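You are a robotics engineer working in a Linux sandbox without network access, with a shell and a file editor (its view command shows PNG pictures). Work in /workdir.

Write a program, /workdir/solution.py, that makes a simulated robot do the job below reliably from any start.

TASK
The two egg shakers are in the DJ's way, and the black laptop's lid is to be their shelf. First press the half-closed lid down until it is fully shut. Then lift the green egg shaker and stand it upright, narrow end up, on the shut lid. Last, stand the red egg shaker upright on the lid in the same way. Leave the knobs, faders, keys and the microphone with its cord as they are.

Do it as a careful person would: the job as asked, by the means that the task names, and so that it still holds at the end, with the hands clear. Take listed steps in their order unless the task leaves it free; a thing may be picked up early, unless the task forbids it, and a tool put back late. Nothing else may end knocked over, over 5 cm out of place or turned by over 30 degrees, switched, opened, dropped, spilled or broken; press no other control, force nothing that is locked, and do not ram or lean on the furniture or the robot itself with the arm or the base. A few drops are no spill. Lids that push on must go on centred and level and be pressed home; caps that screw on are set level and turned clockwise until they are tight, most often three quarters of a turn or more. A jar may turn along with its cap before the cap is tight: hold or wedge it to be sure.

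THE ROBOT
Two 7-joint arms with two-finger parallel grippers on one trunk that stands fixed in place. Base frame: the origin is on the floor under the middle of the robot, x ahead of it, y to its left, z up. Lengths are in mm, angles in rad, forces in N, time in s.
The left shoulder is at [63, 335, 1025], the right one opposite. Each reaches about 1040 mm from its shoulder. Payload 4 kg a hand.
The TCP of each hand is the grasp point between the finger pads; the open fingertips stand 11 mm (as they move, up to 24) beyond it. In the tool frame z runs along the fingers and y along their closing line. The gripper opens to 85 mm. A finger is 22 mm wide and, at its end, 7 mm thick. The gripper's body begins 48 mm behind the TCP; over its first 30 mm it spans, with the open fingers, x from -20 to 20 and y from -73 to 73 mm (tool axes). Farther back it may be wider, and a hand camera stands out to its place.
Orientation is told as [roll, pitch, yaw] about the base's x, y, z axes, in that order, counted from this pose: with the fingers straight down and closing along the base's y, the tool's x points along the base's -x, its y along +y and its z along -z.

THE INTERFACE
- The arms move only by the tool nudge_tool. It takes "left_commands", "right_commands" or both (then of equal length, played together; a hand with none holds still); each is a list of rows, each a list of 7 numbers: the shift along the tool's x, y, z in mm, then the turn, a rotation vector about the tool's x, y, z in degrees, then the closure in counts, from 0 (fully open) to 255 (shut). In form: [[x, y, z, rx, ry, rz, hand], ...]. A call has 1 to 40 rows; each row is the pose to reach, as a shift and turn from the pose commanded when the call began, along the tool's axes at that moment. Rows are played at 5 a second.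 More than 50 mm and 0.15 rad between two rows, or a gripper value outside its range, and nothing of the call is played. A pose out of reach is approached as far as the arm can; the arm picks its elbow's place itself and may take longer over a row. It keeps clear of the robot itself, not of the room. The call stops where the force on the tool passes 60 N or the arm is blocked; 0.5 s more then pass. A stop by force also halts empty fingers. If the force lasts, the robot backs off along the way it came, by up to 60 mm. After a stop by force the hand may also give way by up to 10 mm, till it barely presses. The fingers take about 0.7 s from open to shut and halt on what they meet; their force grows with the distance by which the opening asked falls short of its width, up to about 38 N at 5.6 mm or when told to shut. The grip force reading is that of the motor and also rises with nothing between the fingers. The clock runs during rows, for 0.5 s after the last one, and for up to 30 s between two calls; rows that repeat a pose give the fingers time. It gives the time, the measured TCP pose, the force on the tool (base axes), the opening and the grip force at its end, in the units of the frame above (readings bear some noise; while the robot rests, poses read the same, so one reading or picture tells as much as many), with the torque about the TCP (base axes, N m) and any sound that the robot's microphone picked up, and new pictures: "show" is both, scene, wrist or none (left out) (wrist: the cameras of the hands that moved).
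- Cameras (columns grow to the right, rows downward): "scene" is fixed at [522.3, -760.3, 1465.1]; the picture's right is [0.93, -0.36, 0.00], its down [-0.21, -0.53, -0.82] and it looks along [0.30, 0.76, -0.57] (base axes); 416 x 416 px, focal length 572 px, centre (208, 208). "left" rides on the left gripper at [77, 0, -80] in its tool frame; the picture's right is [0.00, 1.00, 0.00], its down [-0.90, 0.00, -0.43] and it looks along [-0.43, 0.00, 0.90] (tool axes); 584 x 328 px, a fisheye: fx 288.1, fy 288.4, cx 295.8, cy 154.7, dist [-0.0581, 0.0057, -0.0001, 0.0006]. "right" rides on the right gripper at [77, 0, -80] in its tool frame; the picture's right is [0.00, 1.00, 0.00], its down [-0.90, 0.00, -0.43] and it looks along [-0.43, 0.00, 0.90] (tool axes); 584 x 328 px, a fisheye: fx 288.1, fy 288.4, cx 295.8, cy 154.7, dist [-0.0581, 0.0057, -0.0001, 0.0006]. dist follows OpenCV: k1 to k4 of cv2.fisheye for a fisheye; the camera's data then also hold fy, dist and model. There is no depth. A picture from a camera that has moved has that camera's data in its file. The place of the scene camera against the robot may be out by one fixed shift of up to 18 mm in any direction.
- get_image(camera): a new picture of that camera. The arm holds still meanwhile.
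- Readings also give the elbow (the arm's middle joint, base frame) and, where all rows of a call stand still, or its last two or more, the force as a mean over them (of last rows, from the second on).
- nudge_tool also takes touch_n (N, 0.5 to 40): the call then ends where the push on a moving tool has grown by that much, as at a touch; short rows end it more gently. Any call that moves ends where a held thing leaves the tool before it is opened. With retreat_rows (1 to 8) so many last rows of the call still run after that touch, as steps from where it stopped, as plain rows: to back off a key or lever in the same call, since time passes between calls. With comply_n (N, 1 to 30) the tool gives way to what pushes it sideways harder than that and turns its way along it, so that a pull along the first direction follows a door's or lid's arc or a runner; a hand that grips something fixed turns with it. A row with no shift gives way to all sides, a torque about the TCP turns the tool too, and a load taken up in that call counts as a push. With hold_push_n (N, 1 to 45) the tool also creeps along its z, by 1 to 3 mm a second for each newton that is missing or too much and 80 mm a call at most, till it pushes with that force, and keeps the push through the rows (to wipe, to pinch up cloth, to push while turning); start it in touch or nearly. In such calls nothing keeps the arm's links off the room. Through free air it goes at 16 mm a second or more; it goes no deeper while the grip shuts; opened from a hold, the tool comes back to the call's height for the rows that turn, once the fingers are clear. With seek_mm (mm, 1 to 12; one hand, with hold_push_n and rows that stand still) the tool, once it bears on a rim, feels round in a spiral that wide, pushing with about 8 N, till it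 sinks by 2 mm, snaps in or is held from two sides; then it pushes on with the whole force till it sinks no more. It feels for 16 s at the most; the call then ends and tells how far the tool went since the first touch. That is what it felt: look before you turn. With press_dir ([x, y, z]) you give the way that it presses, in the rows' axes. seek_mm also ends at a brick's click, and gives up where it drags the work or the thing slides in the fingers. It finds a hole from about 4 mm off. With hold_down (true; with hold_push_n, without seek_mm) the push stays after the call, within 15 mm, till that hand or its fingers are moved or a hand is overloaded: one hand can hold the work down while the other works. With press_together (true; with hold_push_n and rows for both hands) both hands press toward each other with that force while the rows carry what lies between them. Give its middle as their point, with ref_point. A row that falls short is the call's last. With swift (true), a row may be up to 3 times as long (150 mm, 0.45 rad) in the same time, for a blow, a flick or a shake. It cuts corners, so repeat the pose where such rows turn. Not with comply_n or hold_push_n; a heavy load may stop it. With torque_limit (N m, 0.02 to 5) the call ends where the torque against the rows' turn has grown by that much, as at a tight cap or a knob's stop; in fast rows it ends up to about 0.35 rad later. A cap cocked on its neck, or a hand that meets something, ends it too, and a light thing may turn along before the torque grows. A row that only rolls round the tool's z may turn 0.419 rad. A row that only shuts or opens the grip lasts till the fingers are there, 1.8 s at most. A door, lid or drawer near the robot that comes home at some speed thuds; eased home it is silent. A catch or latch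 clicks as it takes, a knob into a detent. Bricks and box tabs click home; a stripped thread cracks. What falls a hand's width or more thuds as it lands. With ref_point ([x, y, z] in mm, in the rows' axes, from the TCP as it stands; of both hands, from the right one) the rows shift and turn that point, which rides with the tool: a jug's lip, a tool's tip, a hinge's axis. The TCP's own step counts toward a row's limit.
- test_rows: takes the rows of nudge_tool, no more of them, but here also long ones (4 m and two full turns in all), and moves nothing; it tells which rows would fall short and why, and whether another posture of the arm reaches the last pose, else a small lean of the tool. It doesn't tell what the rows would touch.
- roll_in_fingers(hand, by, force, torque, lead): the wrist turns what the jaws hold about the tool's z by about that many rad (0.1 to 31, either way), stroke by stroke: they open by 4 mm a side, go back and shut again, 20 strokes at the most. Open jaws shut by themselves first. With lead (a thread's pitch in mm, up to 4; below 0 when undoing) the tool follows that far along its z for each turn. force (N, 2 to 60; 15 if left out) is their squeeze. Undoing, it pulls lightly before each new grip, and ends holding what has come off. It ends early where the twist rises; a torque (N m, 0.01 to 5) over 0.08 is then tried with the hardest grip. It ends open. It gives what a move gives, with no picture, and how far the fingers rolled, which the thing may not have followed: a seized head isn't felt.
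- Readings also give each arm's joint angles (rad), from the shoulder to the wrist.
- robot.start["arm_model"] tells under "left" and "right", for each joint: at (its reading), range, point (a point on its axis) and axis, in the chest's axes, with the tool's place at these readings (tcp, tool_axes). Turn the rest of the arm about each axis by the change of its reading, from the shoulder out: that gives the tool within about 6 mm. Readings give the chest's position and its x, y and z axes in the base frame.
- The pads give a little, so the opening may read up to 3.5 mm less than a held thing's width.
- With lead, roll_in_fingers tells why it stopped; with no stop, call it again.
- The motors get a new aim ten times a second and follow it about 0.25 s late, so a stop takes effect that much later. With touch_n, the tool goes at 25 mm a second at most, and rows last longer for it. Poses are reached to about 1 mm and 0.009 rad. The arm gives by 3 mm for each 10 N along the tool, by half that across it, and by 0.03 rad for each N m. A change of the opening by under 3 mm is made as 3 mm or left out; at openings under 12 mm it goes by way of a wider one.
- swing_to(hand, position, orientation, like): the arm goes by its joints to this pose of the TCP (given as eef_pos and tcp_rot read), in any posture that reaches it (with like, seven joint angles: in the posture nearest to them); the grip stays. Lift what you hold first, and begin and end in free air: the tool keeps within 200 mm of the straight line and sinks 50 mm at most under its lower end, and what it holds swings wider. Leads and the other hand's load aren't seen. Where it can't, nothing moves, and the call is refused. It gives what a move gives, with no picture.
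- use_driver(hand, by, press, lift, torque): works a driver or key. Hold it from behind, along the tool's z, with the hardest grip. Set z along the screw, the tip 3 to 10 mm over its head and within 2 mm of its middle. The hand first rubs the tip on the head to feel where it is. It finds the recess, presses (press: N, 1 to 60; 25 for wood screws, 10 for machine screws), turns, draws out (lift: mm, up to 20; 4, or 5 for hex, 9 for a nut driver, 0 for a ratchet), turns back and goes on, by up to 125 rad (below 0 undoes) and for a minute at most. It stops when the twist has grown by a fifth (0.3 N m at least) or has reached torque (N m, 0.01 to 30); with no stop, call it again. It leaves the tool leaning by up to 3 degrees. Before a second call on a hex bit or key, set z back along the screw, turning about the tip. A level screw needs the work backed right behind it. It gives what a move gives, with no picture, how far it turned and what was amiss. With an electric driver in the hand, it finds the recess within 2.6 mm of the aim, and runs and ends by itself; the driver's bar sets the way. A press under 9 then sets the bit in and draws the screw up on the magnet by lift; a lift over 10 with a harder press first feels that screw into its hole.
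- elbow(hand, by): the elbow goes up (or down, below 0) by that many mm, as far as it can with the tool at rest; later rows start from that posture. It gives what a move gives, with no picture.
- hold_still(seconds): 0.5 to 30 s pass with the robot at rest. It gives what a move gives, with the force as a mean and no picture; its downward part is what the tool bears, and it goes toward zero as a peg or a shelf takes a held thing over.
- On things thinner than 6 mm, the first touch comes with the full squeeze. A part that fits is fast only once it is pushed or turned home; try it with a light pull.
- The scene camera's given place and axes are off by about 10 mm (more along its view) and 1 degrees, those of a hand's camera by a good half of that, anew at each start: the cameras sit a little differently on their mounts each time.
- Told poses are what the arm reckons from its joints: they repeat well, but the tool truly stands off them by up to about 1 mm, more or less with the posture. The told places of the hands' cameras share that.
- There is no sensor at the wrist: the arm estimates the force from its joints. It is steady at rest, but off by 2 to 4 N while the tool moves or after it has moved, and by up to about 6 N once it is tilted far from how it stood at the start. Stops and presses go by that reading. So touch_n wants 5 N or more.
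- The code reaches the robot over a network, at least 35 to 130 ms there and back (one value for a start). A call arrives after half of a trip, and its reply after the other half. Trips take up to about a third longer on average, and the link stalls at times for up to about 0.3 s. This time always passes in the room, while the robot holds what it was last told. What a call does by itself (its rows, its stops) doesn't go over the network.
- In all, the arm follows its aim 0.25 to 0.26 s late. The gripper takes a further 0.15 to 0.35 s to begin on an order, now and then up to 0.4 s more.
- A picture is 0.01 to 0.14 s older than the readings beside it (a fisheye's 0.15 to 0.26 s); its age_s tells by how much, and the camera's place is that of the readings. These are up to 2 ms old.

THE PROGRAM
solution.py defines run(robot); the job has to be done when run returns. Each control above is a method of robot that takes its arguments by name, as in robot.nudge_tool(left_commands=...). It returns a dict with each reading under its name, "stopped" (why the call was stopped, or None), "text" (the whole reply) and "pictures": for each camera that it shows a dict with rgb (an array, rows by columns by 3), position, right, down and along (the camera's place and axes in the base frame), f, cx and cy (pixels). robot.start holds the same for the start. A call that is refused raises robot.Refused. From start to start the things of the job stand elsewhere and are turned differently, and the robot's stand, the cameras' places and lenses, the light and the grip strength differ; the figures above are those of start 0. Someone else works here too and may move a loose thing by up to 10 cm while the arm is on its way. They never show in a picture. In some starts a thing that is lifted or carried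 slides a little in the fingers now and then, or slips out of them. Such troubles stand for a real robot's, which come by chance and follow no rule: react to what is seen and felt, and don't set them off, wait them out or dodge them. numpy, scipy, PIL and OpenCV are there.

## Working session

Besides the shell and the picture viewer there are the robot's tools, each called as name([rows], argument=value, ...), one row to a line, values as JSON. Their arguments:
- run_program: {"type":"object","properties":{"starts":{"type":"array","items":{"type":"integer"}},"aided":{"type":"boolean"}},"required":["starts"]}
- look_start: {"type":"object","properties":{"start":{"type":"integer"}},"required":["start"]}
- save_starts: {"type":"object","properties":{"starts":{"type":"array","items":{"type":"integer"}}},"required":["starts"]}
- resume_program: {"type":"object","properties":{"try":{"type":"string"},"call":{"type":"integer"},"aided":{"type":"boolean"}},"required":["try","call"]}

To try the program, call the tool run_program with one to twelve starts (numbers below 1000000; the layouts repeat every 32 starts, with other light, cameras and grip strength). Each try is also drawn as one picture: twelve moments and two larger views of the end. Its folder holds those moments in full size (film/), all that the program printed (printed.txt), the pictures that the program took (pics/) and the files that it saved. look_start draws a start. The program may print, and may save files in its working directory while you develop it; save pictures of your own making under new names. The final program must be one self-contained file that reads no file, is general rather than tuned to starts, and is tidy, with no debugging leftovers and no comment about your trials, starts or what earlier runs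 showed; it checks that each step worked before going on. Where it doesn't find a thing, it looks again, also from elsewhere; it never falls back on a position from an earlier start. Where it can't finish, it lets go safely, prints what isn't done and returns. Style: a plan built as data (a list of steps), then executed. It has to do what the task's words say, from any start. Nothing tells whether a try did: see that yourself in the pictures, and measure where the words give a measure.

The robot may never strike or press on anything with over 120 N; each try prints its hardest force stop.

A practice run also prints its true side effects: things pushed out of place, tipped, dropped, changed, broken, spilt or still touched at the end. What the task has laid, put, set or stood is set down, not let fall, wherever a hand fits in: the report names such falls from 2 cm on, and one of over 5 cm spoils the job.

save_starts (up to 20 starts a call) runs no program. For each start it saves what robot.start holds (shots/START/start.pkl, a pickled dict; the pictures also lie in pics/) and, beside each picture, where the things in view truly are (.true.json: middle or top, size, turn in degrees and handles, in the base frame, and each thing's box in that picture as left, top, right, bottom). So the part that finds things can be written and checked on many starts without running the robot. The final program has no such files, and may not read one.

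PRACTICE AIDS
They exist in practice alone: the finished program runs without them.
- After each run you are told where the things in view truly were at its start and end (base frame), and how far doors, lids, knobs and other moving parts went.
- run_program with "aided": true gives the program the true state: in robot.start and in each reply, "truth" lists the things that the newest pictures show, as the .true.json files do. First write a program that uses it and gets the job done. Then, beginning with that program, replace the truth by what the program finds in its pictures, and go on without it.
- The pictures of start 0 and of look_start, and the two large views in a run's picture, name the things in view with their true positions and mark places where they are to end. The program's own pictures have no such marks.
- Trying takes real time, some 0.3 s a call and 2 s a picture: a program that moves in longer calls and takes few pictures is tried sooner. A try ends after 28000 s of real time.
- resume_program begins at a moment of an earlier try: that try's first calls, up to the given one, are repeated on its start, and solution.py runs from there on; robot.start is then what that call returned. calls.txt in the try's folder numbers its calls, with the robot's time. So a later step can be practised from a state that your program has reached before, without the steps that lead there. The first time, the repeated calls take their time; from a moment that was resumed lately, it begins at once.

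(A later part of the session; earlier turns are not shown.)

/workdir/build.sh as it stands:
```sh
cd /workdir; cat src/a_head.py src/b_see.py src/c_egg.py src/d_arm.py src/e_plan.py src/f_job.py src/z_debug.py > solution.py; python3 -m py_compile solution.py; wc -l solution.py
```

run_program(starts=[42,43,45,46])

```text
start 42: the program ran to its end; ended at 140 s after 86 calls; force stops 0; side effects: none; picture: runs/015_start42/film.png
truly, at the start (base frame, mm): laptop lid middle [659.0, -682.0, 885.0], turned to 30.0 degrees (shut 0.0, open 116.0); egg shaker middle [431.0, -562.0, 879.0], turned -166.0 degrees; laptop middle [644.0, -682.0, 810.0], turned -90.0 degrees; egg shaker middle [419.0, -796.0, 879.0], turned -84.0 degrees; mixer channel one fader middle [622.0, -218.0, 880.0], slid to 57.0 (shut 0.0, open 60.0); controller crossfader middle [285.0, -685.0, 843.0], slid to 22.0 (shut 0.0, open 44.0); mixer channel one pan knob middle [661.0, -218.0, 886.0], turned to 135.0 degrees (shut 0.0, open 270.0); mixer channel two fader middle [619.0, -246.0, 879.0], slid to 54.0 (shut 0.0, open 60.0); mixer channel one echo knob middle [684.0, -218.0, 889.0], turned to 0.0 degrees (shut 0.0, open 270.0); controller left tempo slider middle [313.0, -614.0, 843.0], slid to 20.0 (shut 0.0, open 40.0); controller left sync key middle [285.0, -581.0, 837.0], slid to -0.0 (shut 0.0, open 2.0); controller right channel fader middle [316.0, -704.0, 843.0], slid to 0.0 (shut 0.0, open 40.0); mixer channel two pan knob middle [661.0, -246.0, 886.0], turned to 135.0 degrees (shut 0.0, open 270.0); controller right sync key middle [287.0, -763.0, 837.0], slid to -0.0 (shut 0.0, open 2.0); controller left cue key middle [285.0, -554.0, 837.0],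 slid to -0.0 (shut 0.0, open 2.0); controller left pad four middle [316.0, -592.0, 837.0], slid to -0.0 (shut 0.0, open 2.0)
truly, at the end (base frame, mm): laptop lid middle [642.0, -682.0, 826.0], turned to -0.0 degrees (shut 0.0, open 116.0); egg shaker middle [593.0, -601.0, 857.0], turned -161.0 degrees; laptop middle [644.0, -682.0, 810.0], turned -90.0 degrees; egg shaker middle [591.0, -764.0, 857.0], turned 35.0 degrees; controller left gain knob middle [453.0, -645.0, 846.0], turned to 135.0 degrees (shut 0.0, open 270.0); controller left treble knob middle [428.0, -645.0, 846.0], turned to 135.0 degrees (shut 0.0, open 270.0); controller browse knob middle [451.0, -683.0, 845.0], turned to 0.0 degrees (shut 0.0, open 270.0); controller master knob middle [421.0, -684.0, 846.0], turned to 135.0 degrees (shut 0.0, open 270.0); controller left bass knob middle [403.0, -646.0, 846.0], turned to 135.0 degrees (shut 0.0, open 270.0); controller right gain knob middle [453.0, -721.0, 846.0], turned to 135.0 degrees (shut 0.0, open 270.0); controller right treble knob middle [428.0, -721.0, 846.0], turned to 135.0 degrees (shut 0.0, open 270.0); controller left filter knob middle [378.0, -646.0, 846.0], turned to 135.0 degrees (shut 0.0, open 270.0); left jog wheel middle [402.0, -566.0, 844.0], turned to -0.4 degrees (shut 0.0, open 360.0); controller right bass knob middle [403.0, -722.0, 846.0], turned to 135.0 degrees (shut 0.0, open 270.0); controller load key middle [397.0, -684.0, 837.0], slid to -0.0 (shut 0.0, open 2.0); controller right filter knob middle [378.0, -722.0, 846.0], turned to 135.0 degrees (shut 0.0, open 270.0)
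truly, parts that move: laptop lid turns from 0 (shut) to 116 (open) degrees: 30 at the start, -0 to 30 on the way, -0 at the end; mixer channel one fader slides from 0 (shut) to 60 (open) mm: 57 at the start, 57 to 57 on the way, 57 at the end; controller crossfader slides from 0 (shut) to 44 (open) mm: 22 at the start, 22 to 22 on the way, 22 at the end; mixer channel one pan knob turns from 0 (shut) to 270 (open) degrees: 135 at the start, 135 to 135 on the way, 135 at the end; mixer channel two fader slides from 0 (shut) to 60 (open) mm: 54 at the start, 54 to 54 on the way, 54 at the end; mixer channel one echo knob turns from 0 (shut) to 270 (open) degrees: 0 at the start, 0 to 0 on the way, 0 at the end; controller left tempo slider slides from 0 (shut) to 40 (open) mm: 20 at the start, 20 to 20 on the way, 20 at the end; controller left sync key slides from 0 (shut) to 2 (open) mm: -0 at the start, -0 to -0 on the way, -0 at the end
Done: find the egg shakers and the controller.
Done: press the laptop's lid shut.
Done: stand the green egg shaker on the lid.
The red egg shaker slipped out of the fingers; looking for it.
Done: stand the red egg shaker on the lid.
Done: check the shelf with the hand clear.

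start 43: the program ran to its end; ended at 164 s after 107 calls; force stops 0; side effects: none; picture: runs/015_start43/film.png
truly, at the start (base frame, mm): laptop lid middle [948.0, -16.0, 885.0], turned to 30.0 degrees (shut 0.0, open 116.0); egg shaker middle [681.0, -94.0, 879.0], turned 101.0 degrees; laptop middle [938.0, -27.0, 810.0], turned -45.0 degrees; egg shaker middle [853.0, -281.0, 879.0], turned -135.0 degrees; microphone yoke middle [439.0, 48.0, 1234.0], turned to 0.0 degrees (shut -60.0, open 60.0); broadcast microphone middle [407.0, 25.0, 1203.0], turned to -0.0 degrees (shut -40.0, open 30.0); microphone boom arm middle [521.0, 195.0, 1334.0], turned to -0.0 degrees (shut -22.0, open 25.0); controller left play key middle [574.0, -171.0, 837.0], slid to -0.0 (shut 0.0, open 2.0); controller left cue key middle [593.0, -190.0, 837.0], slid to -0.0 (shut 0.0, open 2.0); controller left pad one middle [595.0, -149.0, 837.0], slid to -0.0 (shut 0.0, open 2.0); controller left sync key middle [612.0, -209.0, 837.0], slid to -0.0 (shut 0.0, open 2.0); controller left pad two middle [611.0, -164.0, 837.0], slid to -0.0 (shut 0.0, open 2.0); controller left pad three middle [627.0, -180.0, 837.0], slid to -0.0 (shut 0.0, open 2.0); jog wheel cover middle [491.0, -60.0, 800.0], turned -153.0 degrees; controller left pad four middle [643.0, -195.0, 837.0], slid to -0.0 (shut 0.0, open 2.0); controller left tempo slider middle [656.0, -213.0, 843.0], slid to 20.0 (shut 0.0, open 40.0)
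truly, at the end (base frame, mm): laptop lid middle [936.0, -28.0, 826.0], turned to -0.0 degrees (shut 0.0, open 116.0); egg shaker middle [846.0, -6.0, 857.0], turned 105.0 degrees; laptop middle [938.0, -27.0, 810.0], turned -45.0 degrees; egg shaker middle [932.0, -89.0, 857.0], turned 51.0 degrees; microphone yoke middle [439.0, 48.0, 1234.0], turned to 0.0 degrees (shut -60.0, open 60.0); broadcast microphone middle [407.0, 25.0, 1203.0], turned to -0.0 degrees (shut -40.0, open 30.0); microphone boom arm middle [521.0, 195.0, 1334.0], turned to -0.0 degrees (shut -22.0, open 25.0); controller left gain knob middle [776.0, -136.0, 846.0], turned to 135.0 degrees (shut 0.0, open 270.0); controller left treble knob middle [759.0, -154.0, 846.0], turned to 135.0 degrees (shut 0.0, open 270.0); controller browse knob middle [802.0, -164.0, 845.0], turned to 0.0 degrees (shut 0.0, open 270.0); controller master knob middle [781.0, -185.0, 846.0], turned to 135.0 degrees (shut 0.0, open 270.0); controller left bass knob middle [741.0, -172.0, 846.0], turned to 135.0 degrees (shut 0.0, open 270.0); controller right gain knob middle [831.0, -189.0, 846.0], turned to 135.0 degrees (shut 0.0, open 270.0); controller right treble knob middle [813.0, -207.0, 846.0], turned to 135.0 degrees (shut 0.0, open 270.0); controller left filter knob middle [724.0, -190.0, 846.0], turned to 135.0 degrees (shut 0.0, open 270.0); left jog wheel middle [684.0, -116.0, 844.0], turned to -1.7 degrees (shut 0.0, open 360.0)
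truly, parts that move: laptop lid turns from 0 (shut) to 116 (open) degrees: 30 at the start, -0 to 30 on the way, -0 at the end; microphone yoke turns from -60 (shut) to 60 (open) degrees: 0 at the start, 0 to 0 on the way, 0 at the end; broadcast microphone turns from -40 (shut) to 30 (open) degrees: -0 at the start, -0 to -0 on the way, -0 at the end; microphone boom arm turns from -22 (shut) to 25 (open) degrees: -0 at the start, -0 to -0 on the way, -0 at the end; controller left play key slides from 0 (shut) to 2 (open) mm: -0 at the start, -0 to -0 on the way, -0 at the end; controller left cue key slides from 0 (shut) to 2 (open) mm: -0 at the start, -0 to -0 on the way, -0 at the end; controller left pad one slides from 0 (shut) to 2 (open) mm: -0 at the start, -0 to -0 on the way, -0 at the end; controller left sync key slides from 0 (shut) to 2 (open) mm: -0 at the start, -0 to -0 on the way, -0 at the end
Done: find the egg shakers and the controller.
Done: press the laptop's lid shut.
Done: stand the green egg shaker on the lid.
The red egg shaker slipped out of the fingers; looking for it.
Done: stand the red egg shaker on the lid.
Done: check the shelf with the hand clear.

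start 45: the program ran to its end; ended at 121 s after 87 calls; force stops 0; side effects: shaker tipped; shaker on the floor; shaker was dropped, not set down; picture: runs/015_start45/film.png
truly, at the start (base frame, mm): laptop lid middle [976.0, -23.0, 884.0], turned to 29.3 degrees (shut 0.0, open 116.0); egg shaker middle [636.0, -145.0, 879.0], turned -77.0 degrees; laptop middle [966.0, -32.0, 810.0], turned -46.0 degrees; egg shaker middle [817.0, -316.0, 879.0], turned -135.0 degrees; broadcast microphone middle [372.0, -11.0, 1203.0], turned to -0.0 degrees (shut -40.0, open 30.0); controller left play key middle [538.0, -206.0, 837.0], slid to -0.0 (shut 0.0, open 2.0); controller left cue key middle [558.0, -225.0, 837.0], slid to -0.0 (shut 0.0, open 2.0); mixer channel one fader middle [558.0, 250.0, 880.0], slid to 57.0 (shut 0.0, open 60.0); mixer channel two fader middle [576.0, 228.0, 879.0], slid to 54.0 (shut 0.0, open 60.0); controller left sync key middle [577.0, -244.0, 837.0], slid to -0.0 (shut 0.0, open 2.0); controller left pad one middle [560.0, -184.0, 837.0], slid to -0.0 (shut 0.0, open 2.0); controller left pad two middle [576.0, -200.0, 837.0], slid to -0.0 (shut 0.0, open 2.0); mixer channel three fader middle [599.0, 210.0, 880.0], slid to 57.0 (shut 0.0, open 60.0); jog wheel cover middle [452.0, 20.0, 800.0], turned 110.0 degrees; controller left pad three middle [592.0, -215.0, 837.0], slid to -0.0 (shut 0.0, open 2.0); mixer channel four fader middle [619.0, 190.0, 880.0], slid to 57.0 (shut 0.0, open 60.0)
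truly, at the end (base frame, mm): laptop lid middle [964.0, -34.0, 826.0], turned to -0.0 degrees (shut 0.0, open 116.0); egg shaker middle [872.0, -12.0, 857.0], turned -77.0 degrees; laptop middle [966.0, -32.0, 810.0], turned -46.0 degrees; egg shaker middle [769.0, -1078.0, 19.0], turned 111.0 degrees; broadcast microphone middle [372.0, -11.0, 1203.0], turned to -0.0 degrees (shut -40.0, open 30.0); controller crossfader middle [650.0, -318.0, 843.0], slid to 22.0 (shut 0.0, open 44.0); controller left sync key middle [577.0, -244.0, 837.0], slid to -0.0 (shut 0.0, open 2.0); controller left tempo slider middle [621.0, -248.0, 843.0], slid to 20.0 (shut 0.0, open 40.0); controller left cue key middle [558.0, -225.0, 837.0], slid to -0.0 (shut 0.0, open 2.0); controller right channel fader middle [686.0, -310.0, 843.0], slid to 0.0 (shut 0.0, open 40.0); controller left pad four middle [607.0, -231.0, 837.0], slid to -0.0 (shut 0.0, open 2.0); controller right sync key middle [707.0, -372.0, 837.0], slid to -0.0 (shut 0.0, open 2.0); controller left play key middle [538.0, -206.0, 837.0], slid to -0.0 (shut 0.0, open 2.0); controller left pad three middle [592.0, -215.0, 837.0], slid to -0.0 (shut 0.0, open 2.0); controller left pad two middle [576.0, -200.0, 837.0], slid to -0.0 (shut 0.0, open 2.0); controller right cue key middle [726.0, -391.0, 837.0], slid to -0.0 (shut 0.0, open 2.0)
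truly, parts that move: laptop lid turns from 0 (shut) to 116 (open) degrees: 29.3 at the start, -0 to 29.3 on the way, -0 at the end; broadcast microphone turns from -40 (shut) to 30 (open) degrees: -0 at the start, -0 to -0 on the way, -0 at the end; controller left play key slides from 0 (shut) to 2 (open) mm: -0 at the start, -0 to -0 on the way, -0 at the end; controller left cue key slides from 0 (shut) to 2 (open) mm: -0 at the start, -0 to -0 on the way, -0 at the end; mixer channel one fader slides from 0 (shut) to 60 (open) mm: 57 at the start, 57 to 57 on the way, 57 at the end; mixer channel two fader slides from 0 (shut) to 60 (open) mm: 54 at the start, 54 to 54 on the way, 54 at the end; controller left sync key slides from 0 (shut) to 2 (open) mm: -0 at the start, -0 to -0 on the way, -0 at the end; controller left pad one slides from 0 (shut) to 2 (open) mm: -0 at the start, -0 to -0 on the way, -0 at the end
Done: find the egg shakers and the controller.
Done: press the laptop's lid shut.
Done: stand the green egg shaker on the lid.
The red egg shaker slipped out of the fingers; looking for it.
Stopped: the red egg shaker is not to be seen.
Not done: stand the red egg shaker on the lid; check the shelf with the hand clear.

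start 46: the program ran to its end; ended at 182 s after 109 calls; force stops 0; side effects: none; picture: runs/015_start46/film.png
truly, at the start (base frame, mm): laptop lid middle [965.0, -124.0, 884.0], turned to 29.3 degrees (shut 0.0, open 116.0); egg shaker middle [634.0, -247.0, 879.0], turned -32.0 degrees; laptop middle [955.0, -133.0, 810.0], turned -49.0 degrees; egg shaker middle [839.0, -401.0, 879.0], turned 34.0 degrees; microphone yoke middle [404.0, -58.0, 1234.0], turned to 0.0 degrees (shut -60.0, open 60.0); broadcast microphone middle [372.0, -81.0, 1203.0], turned to -0.0 degrees (shut -40.0, open 30.0); mixer monitor fader middle [645.0, 13.0, 873.0], slid to -0.0 (shut 0.0, open 60.0); mixer channel four fader middle [619.0, 119.0, 880.0], slid to 57.0 (shut 0.0, open 60.0); mixer channel five fader middle [639.0, 99.0, 880.0], slid to 57.0 (shut 0.0, open 60.0); mixer channel three fader middle [599.0, 139.0, 880.0], slid to 57.0 (shut 0.0, open 60.0); mixer channel six fader middle [659.0, 79.0, 880.0], slid to 57.0 (shut 0.0, open 60.0); mixer echo return fader middle [661.0, -3.0, 873.0], slid to -0.0 (shut 0.0, open 60.0); mixer channel two fader middle [577.0, 157.0, 879.0], slid to 54.0 (shut 0.0, open 60.0); mixer channel four pan knob middle [647.0, 147.0, 886.0], turned to 135.0 degrees (shut 0.0, open 270.0); mixer channel five pan knob middle [667.0, 127.0, 886.0], turned to 135.0 degrees (shut 0.0, open 270.0); mixer channel three pan knob middle [627.0, 167.0, 886.0], turned to 135.0 degrees (shut 0.0, open 270.0)
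truly, at the end (base frame, mm): laptop lid middle [953.0, -134.0, 826.0], turned to -0.0 degrees (shut 0.0, open 116.0); egg shaker middle [859.0, -107.0, 857.0], turned -27.0 degrees; laptop middle [955.0, -133.0, 810.0], turned -49.0 degrees; egg shaker middle [940.0, -200.0, 857.0], turned 42.0 degrees; broadcast microphone middle [372.0, -81.0, 1203.0], turned to -0.0 degrees (shut -40.0, open 30.0); controller left gain knob middle [741.0, -242.0, 846.0], turned to 135.0 degrees (shut 0.0, open 270.0); controller browse knob middle [767.0, -270.0, 845.0], turned to 0.0 degrees (shut 0.0, open 270.0); controller left treble knob middle [723.0, -260.0, 846.0], turned to 135.0 degrees (shut 0.0, open 270.0); controller right gain knob middle [795.0, -296.0, 846.0], turned to 135.0 degrees (shut 0.0, open 270.0); controller master knob middle [746.0, -292.0, 846.0], turned to 135.0 degrees (shut 0.0, open 270.0); controller right treble knob middle [778.0, -313.0, 846.0], turned to 135.0 degrees (shut 0.0, open 270.0); controller left bass knob middle [706.0, -278.0, 846.0], turned to 135.0 degrees (shut 0.0, open 270.0); controller right bass knob middle [760.0, -331.0, 846.0], turned to 135.0 degrees (shut 0.0, open 270.0); controller cord middle [783.0, -218.0, 807.0]; controller load key middle [729.0, -309.0, 837.0], slid to -0.0 (shut 0.0, open 2.0); controller left filter knob middle [688.0, -296.0, 846.0], turned to 135.0 degrees (shut 0.0, open 270.0)
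truly, parts that move: laptop lid turns from 0 (shut) to 116 (open) degrees: 29.3 at the start, -0 to 29.3 on the way, -0 at the end; microphone yoke turns from -60 (shut) to 60 (open) degrees: 0 at the start, 0 to 0 on the way, 0 at the end; broadcast microphone turns from -40 (shut) to 30 (open) degrees: -0 at the start, -0 to -0 on the way, -0 at the end; mixer monitor fader slides from 0 (shut) to 60 (open) mm: -0 at the start, -0 to -0 on the way, -0 at the end; mixer channel four fader slides from 0 (shut) to 60 (open) mm: 57 at the start, 57 to 57 on the way, 57 at the end; mixer channel five fader slides from 0 (shut) to 60 (open) mm: 57 at the start, 57 to 57 on the way, 57 at the end; mixer channel three fader slides from 0 (shut) to 60 (open) mm: 57 at the start, 57 to 57 on the way, 57 at the end; mixer channel six fader slides from 0 (shut) to 60 (open) mm: 57 at the start, 57 to 57 on the way, 57 at the end
Done: find the egg shakers and the controller.
Done: press the laptop's lid shut.
Done: stand the green egg shaker on the lid.
The red egg shaker slipped out of the fingers; looking for it.
Done: stand the red egg shaker on the lid.
Done: check the shelf with the hand clear.
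```

```bash
cd /workdir; python3 dev/brief.py 015; python3 dev/w7.py 015; sh build.sh; grep -n "^DROP" solution.py
```

```text
015_start42 sw14..54 swings 3 deck q0.69 z799. lap 30 q0.47 press 29.68 lap 5 q0.48 |g 25/0.0 g42.2 d-1.1 i0.18/2 |r 20/0.0 g41.0 DROP6/12 i0.26/2 |r 70/0.0 c0:5 g41.4 d4.03 d3.93 i0.14/2
015_start43 sw9..66 swings 3 deck q0.7 z799.8 lap 30 q0.58 press 29.41 lap 3 q0.36 |g 35/0.0 g41.1 d2.16 i0.16/2 |r 45/0.0 c70:4 c45:4 g41.1 DROP6/13 i0.29/2 |r 90/-1.0 g56.1 d4.95 d5.05 i0.23/2 |r 60/0.0 c70:5 c45:5 c45:5 c0:4 g38.7 REF d5.48 d5.38 i0.16/2
015_start45 sw-9..65 swings 1 deck q0.71 z799.9 lap 30 q0.7 press 29.19 lap 1 q0.68 |g 35/0.0 g41.4 d2.07 i0.15/2 |r 50/0.0 c0:4 g42.2 DROP6/16
015_start46 sw-1..92 swings 5 deck q0.68 z800.3 lap 30 q0.69 press 29.06 lap 0 q0.75 |g 30/0.0 g41.6 d0.12 i0.15/2 |r 40/0.0 g41.6 DROP1/14 i0.38/2 |r 120/0.0 g41.6 d-0.87 i0.23/2 |r 70/0.0 g38.9 REF d2.85 i0.18/2
015_start42 84/84:upper#70nu 85/98:upper#1nu 93/93:upper#60nu 94/102:upper#62nu 95/170:upper#71sw
015_start43 25/25:fore#81nu 26/32:fore#83nu 32/32:fore#85nu 34/61:fore#87nu 55/98:fore#91nu
015_start45 104/133:fore#33nu 106/110:wrist#23nu 109/109:fore#32nu 110/110:wrist#25nu 110/112:fore#27nu
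015_start46 62/62:upper#75nu 64/102:upper#76nu 69/69:fore#73nu 69/69:fore#74nu 72/72:fore#72nu
1096 solution.py
1068:DROP = False
```

run_program(starts=[47,48,49,51,52,53])

```text
start 47: the program ran to its end; ended at 99 s after 62 calls; force stops 0; side effects: none; picture: runs/016_start47/film.png
truly, at the start (base frame, mm): laptop lid middle [913.0, -122.0, 885.0], turned to 30.0 degrees (shut 0.0, open 116.0); egg shaker middle [633.0, -240.0, 879.0], turned -6.0 degrees; laptop middle [902.0, -133.0, 810.0], turned -45.0 degrees; egg shaker middle [810.0, -365.0, 879.0], turned -29.0 degrees; microphone yoke middle [404.0, -58.0, 1234.0], turned to 0.0 degrees (shut -60.0, open 60.0); broadcast microphone middle [372.0, -81.0, 1203.0], turned to -0.0 degrees (shut -40.0, open 30.0); controller left play key middle [538.0, -277.0, 837.0], slid to -0.0 (shut 0.0, open 2.0); controller left cue key middle [558.0, -296.0, 837.0], slid to -0.0 (shut 0.0, open 2.0); controller left sync key middle [577.0, -315.0, 837.0], slid to -0.0 (shut 0.0, open 2.0); controller left pad one middle [560.0, -255.0, 837.0], slid to -0.0 (shut 0.0, open 2.0); controller left pad two middle [576.0, -270.0, 837.0], slid to -0.0 (shut 0.0, open 2.0); controller left pad three middle [592.0, -286.0, 837.0], slid to -0.0 (shut 0.0, open 2.0); controller left pad four middle [607.0, -301.0, 837.0], slid to -0.0 (shut 0.0, open 2.0); controller left tempo slider middle [621.0, -319.0, 843.0], slid to 20.0 (shut 0.0, open 40.0); controller crossfader middle [650.0, -389.0, 843.0], slid to 22.0 (shut 0.0, open 44.0); jog wheel cover middle [455.0, -166.0, 800.0], turned -153.0 degrees
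truly, at the end (base frame, mm): laptop lid middle [901.0, -134.0, 826.0], turned to -0.0 degrees (shut 0.0, open 116.0); egg shaker middle [806.0, -111.0, 857.0], turned 0.0 degrees; laptop middle [902.0, -133.0, 810.0], turned -45.0 degrees; egg shaker middle [890.0, -196.0, 857.0], turned -28.0 degrees; microphone yoke middle [404.0, -58.0, 1234.0], turned to 0.0 degrees (shut -60.0, open 60.0); broadcast microphone middle [372.0, -81.0, 1203.0], turned to -0.0 degrees (shut -40.0, open 30.0); microphone boom arm middle [486.0, 89.0, 1334.0], turned to -0.0 degrees (shut -22.0, open 25.0); controller left gain knob middle [741.0, -242.0, 846.0], turned to 135.0 degrees (shut 0.0, open 270.0); controller left treble knob middle [724.0, -260.0, 846.0], turned to 135.0 degrees (shut 0.0, open 270.0); controller browse knob middle [767.0, -270.0, 845.0], turned to 0.0 degrees (shut 0.0, open 270.0); controller left bass knob middle [706.0, -278.0, 846.0], turned to 135.0 degrees (shut 0.0, open 270.0); controller master knob middle [746.0, -292.0, 846.0], turned to 135.0 degrees (shut 0.0, open 270.0); left jog wheel middle [649.0, -222.0, 844.0], turned to 0.3 degrees (shut 0.0, open 360.0); controller left filter knob middle [688.0, -296.0, 846.0], turned to 135.0 degrees (shut 0.0, open 270.0); controller right gain knob middle [795.0, -295.0, 846.0], turned to 135.0 degrees (shut 0.0, open 270.0); controller right treble knob middle [778.0, -313.0, 846.0], turned to 135.0 degrees (shut 0.0, open 270.0)
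truly, parts that move: laptop lid turns from 0 (shut) to 116 (open) degrees: 30 at the start, -0 to 30 on the way, -0 at the end; microphone yoke turns from -60 (shut) to 60 (open) degrees: 0 at the start, 0 to 0 on the way, 0 at the end; broadcast microphone turns from -40 (shut) to 30 (open) degrees: -0 at the start, -0 to -0 on the way, -0 at the end; controller left play key slides from 0 (shut) to 2 (open) mm: -0 at the start, -0 to -0 on the way, -0 at the end; controller left cue key slides from 0 (shut) to 2 (open) mm: -0 at the start, -0 to -0 on the way, -0 at the end; controller left sync key slides from 0 (shut) to 2 (open) mm: -0 at the start, -0 to -0 on the way, -0 at the end; controller left pad one slides from 0 (shut) to 2 (open) mm: -0 at the start, -0 to -0 on the way, -0 at the end; controller left pad two slides from 0 (shut) to 2 (open) mm: -0 at the start, -0 to -0 on the way, -0 at the end
Done: find the egg shakers and the controller.
Done: press the laptop's lid shut.
Done: stand the green egg shaker on the lid.
Done: stand the red egg shaker on the lid.
Done: check the shelf with the hand clear.

start 48: the program ran to its end; ended at 95 s after 62 calls; force stops 0; side effects: none; picture: runs/016_start48/film.png
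truly, at the start (base frame, mm): laptop lid middle [913.0, -52.0, 885.0], turned to 30.0 degrees (shut 0.0, open 116.0); egg shaker middle [626.0, -148.0, 879.0], turned 164.0 degrees; laptop middle [902.0, -62.0, 810.0], turned -45.0 degrees; egg shaker middle [804.0, -319.0, 879.0], turned 65.0 degrees; broadcast microphone middle [372.0, -11.0, 1203.0], turned to -0.0 degrees (shut -40.0, open 30.0); jog wheel cover middle [452.0, 20.0, 800.0], turned 110.0 degrees; mixer channel one fader middle [558.0, 250.0, 880.0], slid to 57.0 (shut 0.0, open 60.0); mixer channel two fader middle [577.0, 228.0, 879.0], slid to 54.0 (shut 0.0, open 60.0); twist tie middle [543.0, 124.0, 802.0], turned -135.0 degrees; mixer channel three fader middle [599.0, 210.0, 880.0], slid to 57.0 (shut 0.0, open 60.0); mixer channel four fader middle [619.0, 190.0, 880.0], slid to 57.0 (shut 0.0, open 60.0); jog wheel cover middle [455.0, -95.0, 800.0], turned -153.0 degrees; mixer channel one pan knob middle [587.0, 278.0, 886.0], turned to 135.0 degrees (shut 0.0, open 270.0); mixer channel five fader middle [639.0, 170.0, 880.0], slid to 57.0 (shut 0.0, open 60.0); mixer monitor fader middle [645.0, 84.0, 873.0], slid to -0.0 (shut 0.0, open 60.0); mixer channel two pan knob middle [607.0, 258.0, 886.0], turned to 135.0 degrees (shut 0.0, open 270.0)
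truly, at the end (base frame, mm): laptop lid middle [901.0, -64.0, 826.0], turned to -0.0 degrees (shut 0.0, open 116.0); egg shaker middle [810.0, -43.0, 857.0], turned 165.0 degrees; laptop middle [902.0, -62.0, 810.0], turned -45.0 degrees; egg shaker middle [894.0, -129.0, 857.0], turned 90.0 degrees; controller left gain knob middle [741.0, -172.0, 846.0], turned to 135.0 degrees (shut 0.0, open 270.0); controller left treble knob middle [723.0, -189.0, 846.0], turned to 135.0 degrees (shut 0.0, open 270.0); controller browse knob middle [767.0, -200.0, 845.0], turned to 0.0 degrees (shut 0.0, open 270.0); controller master knob middle [746.0, -221.0, 846.0], turned to 135.0 degrees (shut 0.0, open 270.0); controller left bass knob middle [706.0, -207.0, 846.0], turned to 135.0 degrees (shut 0.0, open 270.0); controller right gain knob middle [795.0, -225.0, 846.0], turned to 135.0 degrees (shut 0.0, open 270.0); controller left filter knob middle [688.0, -225.0, 846.0], turned to 135.0 degrees (shut 0.0, open 270.0); controller right treble knob middle [778.0, -243.0, 846.0], turned to 135.0 degrees (shut 0.0, open 270.0); left jog wheel middle [649.0, -151.0, 844.0], turned to 0.7 degrees (shut 0.0, open 360.0); controller load key middle [729.0, -238.0, 837.0], slid to -0.0 (shut 0.0, open 2.0); controller right bass knob middle [760.0, -260.0, 846.0], turned to 135.0 degrees (shut 0.0, open 270.0); controller left channel fader middle [686.0, -253.0, 843.0], slid to 40.0 (shut 0.0, open 40.0)
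truly, parts that move: laptop lid turns from 0 (shut) to 116 (open) degrees: 30 at the start, -0 to 30 on the way, -0 at the end; broadcast microphone turns from -40 (shut) to 30 (open) degrees: -0 at the start, -0 to -0 on the way, -0 at the end; mixer channel one fader slides from 0 (shut) to 60 (open) mm: 57 at the start, 57 to 57 on the way, 57 at the end; mixer channel two fader slides from 0 (shut) to 60 (open) mm: 54 at the start, 54 to 54 on the way, 54 at the end; mixer channel three fader slides from 0 (shut) to 60 (open) mm: 57 at the start, 57 to 57 on the way, 57 at the end; mixer channel four fader slides from 0 (shut) to 60 (open) mm: 57 at the start, 57 to 57 on the way, 57 at the end; mixer channel one pan knob turns from 0 (shut) to 270 (open) degrees: 135 at the start, 135 to 135 on the way, 135 at the end; mixer channel five fader slides from 0 (shut) to 60 (open) mm: 57 at the start, 57 to 57 on the way, 57 at the end
Done: find the egg shakers and the controller.
Done: press the laptop's lid shut.
Done: stand the green egg shaker on the lid.
Done: stand the red egg shaker on the lid.
Done: check the shelf with the hand clear.

start 49: the program ran to its end; ended at 168 s after 106 calls; force stops 0; side effects: none; picture: runs/016_start49/film.png
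truly, at the start (base frame, mm): laptop lid middle [982.0, -89.0, 881.0], turned to 28.3 degrees (shut 0.0, open 116.0); egg shaker middle [644.0, -126.0, 879.0], turned -41.0 degrees; laptop middle [972.0, -97.0, 809.0], turned -49.0 degrees; egg shaker middle [805.0, -295.0, 879.0], turned -158.0 degrees; mixer channel one pan knob middle [586.0, 278.0, 886.0], turned to 135.0 degrees (shut 0.0, open 270.0); mixer channel one echo knob middle [602.0, 294.0, 889.0], turned to 0.0 degrees (shut 0.0, open 270.0); mixer channel one monitor knob middle [618.0, 310.0, 892.0], turned to 0.0 degrees (shut 0.0, open 270.0); mixer channel one fader middle [558.0, 250.0, 880.0], slid to 57.0 (shut 0.0, open 60.0); mixer channel one bass knob middle [634.0, 326.0, 895.0], turned to 135.0 degrees (shut 0.0, open 270.0); mixer channel two pan knob middle [607.0, 258.0, 886.0], turned to 135.0 degrees (shut 0.0, open 270.0); mixer channel two echo knob middle [623.0, 274.0, 889.0], turned to 0.0 degrees (shut 0.0, open 270.0); mixer channel one mid knob middle [650.0, 342.0, 898.0], turned to 135.0 degrees (shut 0.0, open 270.0); mixer channel two monitor knob middle [639.0, 290.0, 892.0], turned to 0.0 degrees (shut 0.0, open 270.0); mixer channel two fader middle [576.0, 228.0, 879.0], slid to 54.0 (shut 0.0, open 60.0); mixer channel two bass knob middle [655.0, 306.0, 895.0], turned to 135.0 degrees (shut 0.0, open 270.0); mixer channel one treble knob middle [666.0, 358.0, 901.0], turned to 135.0 degrees (shut 0.0, open 270.0)
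truly, at the end (base frame, mm): laptop lid middle [971.0, -98.0, 825.0], turned to -0.0 degrees (shut 0.0, open 116.0); egg shaker middle [882.0, -75.0, 857.0], turned -42.0 degrees; laptop middle [972.0, -97.0, 809.0], turned -49.0 degrees; egg shaker middle [962.0, -164.0, 856.0], turned 48.0 degrees; controller right gain knob middle [795.0, -225.0, 846.0], turned to 135.0 degrees (shut 0.0, open 270.0); controller browse knob middle [767.0, -199.0, 845.0], turned to 0.0 degrees (shut 0.0, open 270.0); controller left gain knob middle [741.0, -171.0, 846.0], turned to 135.0 degrees (shut 0.0, open 270.0); controller right treble knob middle [778.0, -242.0, 846.0], turned to 135.0 degrees (shut 0.0, open 270.0); controller master knob middle [746.0, -221.0, 846.0], turned to 135.0 degrees (shut 0.0, open 270.0); controller left treble knob middle [724.0, -189.0, 846.0], turned to 135.0 degrees (shut 0.0, open 270.0); controller right bass knob middle [760.0, -260.0, 846.0], turned to 135.0 degrees (shut 0.0, open 270.0); controller left bass knob middle [706.0, -207.0, 846.0], turned to 135.0 degrees (shut 0.0, open 270.0); controller load key middle [729.0, -238.0, 837.0], slid to -0.0 (shut 0.0, open 2.0); mixer channel one pan knob middle [586.0, 278.0, 886.0], turned to 135.0 degrees (shut 0.0, open 270.0); mixer channel one echo knob middle [602.0, 294.0, 889.0], turned to 0.0 degrees (shut 0.0, open 270.0); controller right filter knob middle [743.0, -278.0, 846.0], turned to 135.0 degrees (shut 0.0, open 270.0)
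truly, parts that move: laptop lid turns from 0 (shut) to 116 (open) degrees: 28.3 at the start, -0 to 28.3 on the way, -0 at the end; mixer channel one pan knob turns from 0 (shut) to 270 (open) degrees: 135 at the start, 135 to 135 on the way, 135 at the end; mixer channel one echo knob turns from 0 (shut) to 270 (open) degrees: 0 at the start, 0 to 0 on the way, 0 at the end; mixer channel one monitor knob turns from 0 (shut) to 270 (open) degrees: 0 at the start, 0 to 0 on the way, 0 at the end; mixer channel one fader slides from 0 (shut) to 60 (open) mm: 57 at the start, 57 to 57 on the way, 57 at the end; mixer channel one bass knob turns from 0 (shut) to 270 (open) degrees: 135 at the start, 135 to 135 on the way, 135 at the end; mixer channel two pan knob turns from 0 (shut) to 270 (open) degrees: 135 at the start, 135 to 135 on the way, 135 at the end; mixer channel two echo knob turns from 0 (shut) to 270 (open) degrees: 0 at the start, 0 to 0 on the way, 0 at the end
Done: find the egg shakers and the controller.
Done: press the laptop's lid shut.
Done: stand the green egg shaker on the lid.
The red egg shaker slipped out of the fingers; looking for it.
Done: stand the red egg shaker on the lid.
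Done: check the shelf with the hand clear.

start 51: the program ran to its end; ended at 108 s after 69 calls; force stops 0; side effects: none; picture: runs/016_start51/film.png
truly, at the start (base frame, mm): laptop lid middle [913.0, -52.0, 885.0], turned to 30.0 degrees (shut 0.0, open 116.0); egg shaker middle [635.0, -171.0, 879.0], turned -61.0 degrees; laptop middle [902.0, -62.0, 810.0], turned -45.0 degrees; egg shaker middle [793.0, -331.0, 879.0], turned -48.0 degrees; controller left play key middle [538.0, -206.0, 837.0], slid to -0.0 (shut 0.0, open 2.0); controller left cue key middle [558.0, -225.0, 837.0], slid to -0.0 (shut 0.0, open 2.0); mixer monitor fader middle [645.0, 84.0, 873.0], slid to -0.0 (shut 0.0, open 60.0); controller left sync key middle [577.0, -244.0, 837.0], slid to -0.0 (shut 0.0, open 2.0); mixer echo return fader middle [661.0, 68.0, 873.0], slid to -0.0 (shut 0.0, open 60.0); mixer channel five fader middle [639.0, 170.0, 880.0], slid to 57.0 (shut 0.0, open 60.0); controller left pad one middle [560.0, -184.0, 837.0], slid to -0.0 (shut 0.0, open 2.0); mixer channel six fader middle [659.0, 150.0, 880.0], slid to 57.0 (shut 0.0, open 60.0); mixer channel four fader middle [619.0, 190.0, 880.0], slid to 57.0 (shut 0.0, open 60.0); controller left pad two middle [576.0, -200.0, 837.0], slid to -0.0 (shut 0.0, open 2.0); controller left pad three middle [592.0, -215.0, 837.0], slid to -0.0 (shut 0.0, open 2.0); mixer channel three fader middle [599.0, 210.0, 880.0], slid to 57.0 (shut 0.0, open 60.0)
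truly, at the end (base frame, mm): laptop lid middle [901.0, -63.0, 826.0], turned to -0.0 degrees (shut 0.0, open 116.0); egg shaker middle [807.0, -43.0, 857.0], turned -53.0 degrees; laptop middle [902.0, -62.0, 810.0], turned -45.0 degrees; egg shaker middle [894.0, -128.0, 857.0], turned -24.0 degrees; controller left gain knob middle [741.0, -171.0, 846.0], turned to 135.0 degrees (shut 0.0, open 270.0); controller left treble knob middle [724.0, -189.0, 846.0], turned to 135.0 degrees (shut 0.0, open 270.0); controller browse knob middle [767.0, -199.0, 845.0], turned to 0.0 degrees (shut 0.0, open 270.0); controller left bass knob middle [706.0, -207.0, 846.0], turned to 135.0 degrees (shut 0.0, open 270.0); controller master knob middle [746.0, -221.0, 846.0], turned to 135.0 degrees (shut 0.0, open 270.0); controller right gain knob middle [795.0, -225.0, 846.0], turned to 135.0 degrees (shut 0.0, open 270.0); controller left filter knob middle [688.0, -225.0, 846.0], turned to 135.0 degrees (shut 0.0, open 270.0); left jog wheel middle [649.0, -151.0, 844.0], turned to -0.0 degrees (shut 0.0, open 360.0); controller right treble knob middle [778.0, -242.0, 846.0], turned to 135.0 degrees (shut 0.0, open 270.0); controller load key middle [729.0, -238.0, 837.0], slid to -0.0 (shut 0.0, open 2.0); controller right bass knob middle [760.0, -260.0, 846.0], turned to 135.0 degrees (shut 0.0, open 270.0); controller left channel fader middle [686.0, -253.0, 843.0], slid to 40.0 (shut 0.0, open 40.0)
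truly, parts that move: laptop lid turns from 0 (shut) to 116 (open) degrees: 30 at the start, -0 to 30 on the way, -0 at the end; controller left play key slides from 0 (shut) to 2 (open) mm: -0 at the start, -0 to -0 on the way, -0 at the end; controller left cue key slides from 0 (shut) to 2 (open) mm: -0 at the start, -0 to -0 on the way, -0 at the end; mixer monitor fader slides from 0 (shut) to 60 (open) mm: -0 at the start, -0 to -0 on the way, -0 at the end; controller left sync key slides from 0 (shut) to 2 (open) mm: -0 at the start, -0 to -0 on the way, -0 at the end; mixer echo return fader slides from 0 (shut) to 60 (open) mm: -0 at the start, -0 to -0 on the way, -0 at the end; mixer channel five fader slides from 0 (shut) to 60 (open) mm: 57 at the start, 57 to 57 on the way, 57 at the end; controller left pad one slides from 0 (shut) to 2 (open) mm: -0 at the start, -0 to -0 on the way, -0 at the end
Done: find the egg shakers and the controller.
Done: press the laptop's lid shut.
Done: stand the green egg shaker on the lid.
Done: stand the red egg shaker on the lid.
Done: check the shelf with the hand clear.

start 52: the program ran to its end; ended at 70 s after 38 calls; force stops 0; side effects: none; picture: runs/016_start52/film.png
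truly, at the start (base frame, mm): laptop lid middle [948.0, -16.0, 885.0], turned to 30.0 degrees (shut 0.0, open 116.0); egg shaker middle [674.0, -102.0, 879.0], turned 127.0 degrees; laptop middle [938.0, -27.0, 810.0], turned -45.0 degrees; egg shaker middle [853.0, -281.0, 879.0], turned -135.0 degrees; broadcast microphone middle [407.0, 25.0, 1203.0], turned to -0.0 degrees (shut -40.0, open 30.0); microphone yoke middle [439.0, 48.0, 1234.0], turned to 0.0 degrees (shut -60.0, open 60.0); controller left play key middle [574.0, -171.0, 837.0], slid to -0.0 (shut 0.0, open 2.0); controller left cue key middle [593.0, -190.0, 837.0], slid to -0.0 (shut 0.0, open 2.0); controller left sync key middle [612.0, -209.0, 837.0], slid to -0.0 (shut 0.0, open 2.0); controller left pad one middle [595.0, -149.0, 837.0], slid to -0.0 (shut 0.0, open 2.0); controller left pad two middle [611.0, -164.0, 837.0], slid to -0.0 (shut 0.0, open 2.0); jog wheel cover middle [487.0, 55.0, 800.0], turned 110.0 degrees; controller left pad three middle [627.0, -180.0, 837.0], slid to -0.0 (shut 0.0, open 2.0); mixer channel one fader middle [594.0, 286.0, 880.0], slid to 57.0 (shut 0.0, open 60.0); controller left pad four middle [643.0, -195.0, 837.0], slid to -0.0 (shut 0.0, open 2.0); controller left tempo slider middle [656.0, -213.0, 843.0], slid to 20.0 (shut 0.0, open 40.0)
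truly, at the end (base frame, mm): laptop lid middle [936.0, -28.0, 826.0], turned to -0.0 degrees (shut 0.0, open 116.0); egg shaker middle [843.0, -6.0, 857.0], turned 129.0 degrees; laptop middle [938.0, -27.0, 810.0], turned -45.0 degrees; egg shaker middle [853.0, -281.0, 879.0], turned -135.0 degrees; broadcast microphone middle [407.0, 25.0, 1203.0], turned to -0.0 degrees (shut -40.0, open 30.0); microphone yoke middle [439.0, 48.0, 1234.0], turned to 0.0 degrees (shut -60.0, open 60.0); mixer main fader middle [727.0, 72.0, 873.0], slid to -0.0 (shut 0.0, open 60.0); drumstick middle [758.0, -30.0, 807.0], turned 134.0 degrees; drumstick middle [758.0, -51.0, 807.0], turned 134.0 degrees; controller left gain knob middle [776.0, -136.0, 846.0], turned to 135.0 degrees (shut 0.0, open 270.0); laptop space bar middle [919.0, -1.0, 821.0], slid to -0.0 (shut 0.0, open 1.0); controller cord middle [785.0, -118.0, 803.0]; controller left treble knob middle [759.0, -154.0, 846.0], turned to 135.0 degrees (shut 0.0, open 270.0); controller browse knob middle [802.0, -164.0, 845.0], turned to 0.0 degrees (shut 0.0, open 270.0); mixer echo return fader middle [696.0, 104.0, 873.0], slid to -0.0 (shut 0.0, open 60.0); left jog wheel middle [684.0, -116.0, 844.0], turned to -0.1 degrees (shut 0.0, open 360.0)
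truly, parts that move: laptop lid turns from 0 (shut) to 116 (open) degrees: 30 at the start, -0 to 30 on the way, -0 at the end; broadcast microphone turns from -40 (shut) to 30 (open) degrees: -0 at the start, -0 to -0 on the way, -0 at the end; microphone yoke turns from -60 (shut) to 60 (open) degrees: 0 at the start, 0 to 0 on the way, 0 at the end; controller left play key slides from 0 (shut) to 2 (open) mm: -0 at the start, -0 to -0 on the way, -0 at the end; controller left cue key slides from 0 (shut) to 2 (open) mm: -0 at the start, -0 to -0 on the way, -0 at the end; controller left sync key slides from 0 (shut) to 2 (open) mm: -0 at the start, -0 to -0 on the way, -0 at the end; controller left pad one slides from 0 (shut) to 2 (open) mm: -0 at the start, -0 to -0 on the way, -0 at the end; controller left pad two slides from 0 (shut) to 2 (open) mm: -0 at the start, -0 to -0 on the way, -0 at the end
Done: find the egg shakers and the controller.
Done: press the laptop's lid shut.
Stopped: nothing bears the egg shaker where it was to be set down.
Not done: stand the green egg shaker on the lid; stand the red egg shaker on the lid; check the shelf with the hand clear.

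start 53: the program ran to its end; ended at 101 s after 62 calls; force stops 0; side effects: none; picture: runs/016_start53/film.png
truly, at the start (base frame, mm): laptop lid middle [983.0, -52.0, 885.0], turned to 30.0 degrees (shut 0.0, open 116.0); egg shaker middle [720.0, -151.0, 879.0], turned -135.0 degrees; laptop middle [973.0, -62.0, 810.0], turned -45.0 degrees; egg shaker middle [900.0, -319.0, 879.0], turned 91.0 degrees; broadcast microphone middle [443.0, -11.0, 1203.0], turned to -0.0 degrees (shut -40.0, open 30.0); controller left play key middle [609.0, -206.0, 837.0], slid to -0.0 (shut 0.0, open 2.0); jog wheel cover middle [522.0, 20.0, 800.0], turned 110.0 degrees; controller left cue key middle [628.0, -225.0, 837.0], slid to -0.0 (shut 0.0, open 2.0); jog wheel cover middle [526.0, -95.0, 800.0], turned -153.0 degrees; controller left pad one middle [631.0, -184.0, 837.0], slid to -0.0 (shut 0.0, open 2.0); controller left pad two middle [647.0, -200.0, 837.0], slid to -0.0 (shut 0.0, open 2.0); controller left sync key middle [648.0, -244.0, 837.0], slid to -0.0 (shut 0.0, open 2.0); controller left pad three middle [662.0, -215.0, 837.0], slid to -0.0 (shut 0.0, open 2.0); controller left pad four middle [678.0, -231.0, 837.0], slid to -0.0 (shut 0.0, open 2.0); controller left tempo slider middle [692.0, -248.0, 843.0], slid to 20.0 (shut 0.0, open 40.0); twist tie middle [613.0, 124.0, 802.0], turned -135.0 degrees
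truly, at the end (base frame, mm): laptop lid middle [972.0, -63.0, 826.0], turned to -0.0 degrees (shut 0.0, open 116.0); egg shaker middle [868.0, -36.0, 857.0], turned -123.0 degrees; laptop middle [973.0, -62.0, 810.0], turned -45.0 degrees; egg shaker middle [949.0, -122.0, 857.0], turned 129.0 degrees; broadcast microphone middle [443.0, -11.0, 1203.0], turned to -0.0 degrees (shut -40.0, open 30.0); controller left gain knob middle [812.0, -171.0, 846.0], turned to 135.0 degrees (shut 0.0, open 270.0); controller left treble knob middle [794.0, -189.0, 846.0], turned to 135.0 degrees (shut 0.0, open 270.0); controller browse knob middle [837.0, -199.0, 845.0], turned to 0.0 degrees (shut 0.0, open 270.0); controller left bass knob middle [777.0, -207.0, 846.0], turned to 135.0 degrees (shut 0.0, open 270.0); controller master knob middle [816.0, -221.0, 846.0], turned to 135.0 degrees (shut 0.0, open 270.0); left jog wheel middle [720.0, -151.0, 844.0], turned to -0.2 degrees (shut 0.0, open 360.0); controller left filter knob middle [759.0, -225.0, 846.0], turned to 135.0 degrees (shut 0.0, open 270.0); controller right gain knob middle [866.0, -225.0, 846.0], turned to 135.0 degrees (shut 0.0, open 270.0); controller right treble knob middle [848.0, -242.0, 846.0], turned to 135.0 degrees (shut 0.0, open 270.0); controller load key middle [800.0, -238.0, 837.0], slid to -0.0 (shut 0.0, open 2.0); controller right bass knob middle [831.0, -260.0, 846.0], turned to 135.0 degrees (shut 0.0, open 270.0)
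truly, parts that move: laptop lid turns from 0 (shut) to 116 (open) degrees: 30 at the start, -0 to 30 on the way, -0 at the end; broadcast microphone turns from -40 (shut) to 30 (open) degrees: -0 at the start, -0 to -0 on the way, -0 at the end; controller left play key slides from 0 (shut) to 2 (open) mm: -0 at the start, -0 to -0 on the way, -0 at the end; controller left cue key slides from 0 (shut) to 2 (open) mm: -0 at the start, -0 to -0 on the way, -0 at the end; controller left pad one slides from 0 (shut) to 2 (open) mm: -0 at the start, -0 to -0 on the way, -0 at the end; controller left pad two slides from 0 (shut) to 2 (open) mm: -0 at the start, -0 to -0 on the way, -0 at the end; controller left sync key slides from 0 (shut) to 2 (open) mm: -0 at the start, -0 to -0 on the way, -0 at the end; controller left pad three slides from 0 (shut) to 2 (open) mm: -0 at the start, -0 to -0 on the way, -0 at the end
Done: find the egg shakers and the controller.
Done: press the laptop's lid shut.
Done: stand the green egg shaker on the lid.
Done: stand the red egg shaker on the lid.
Done: check the shelf with the hand clear.
```

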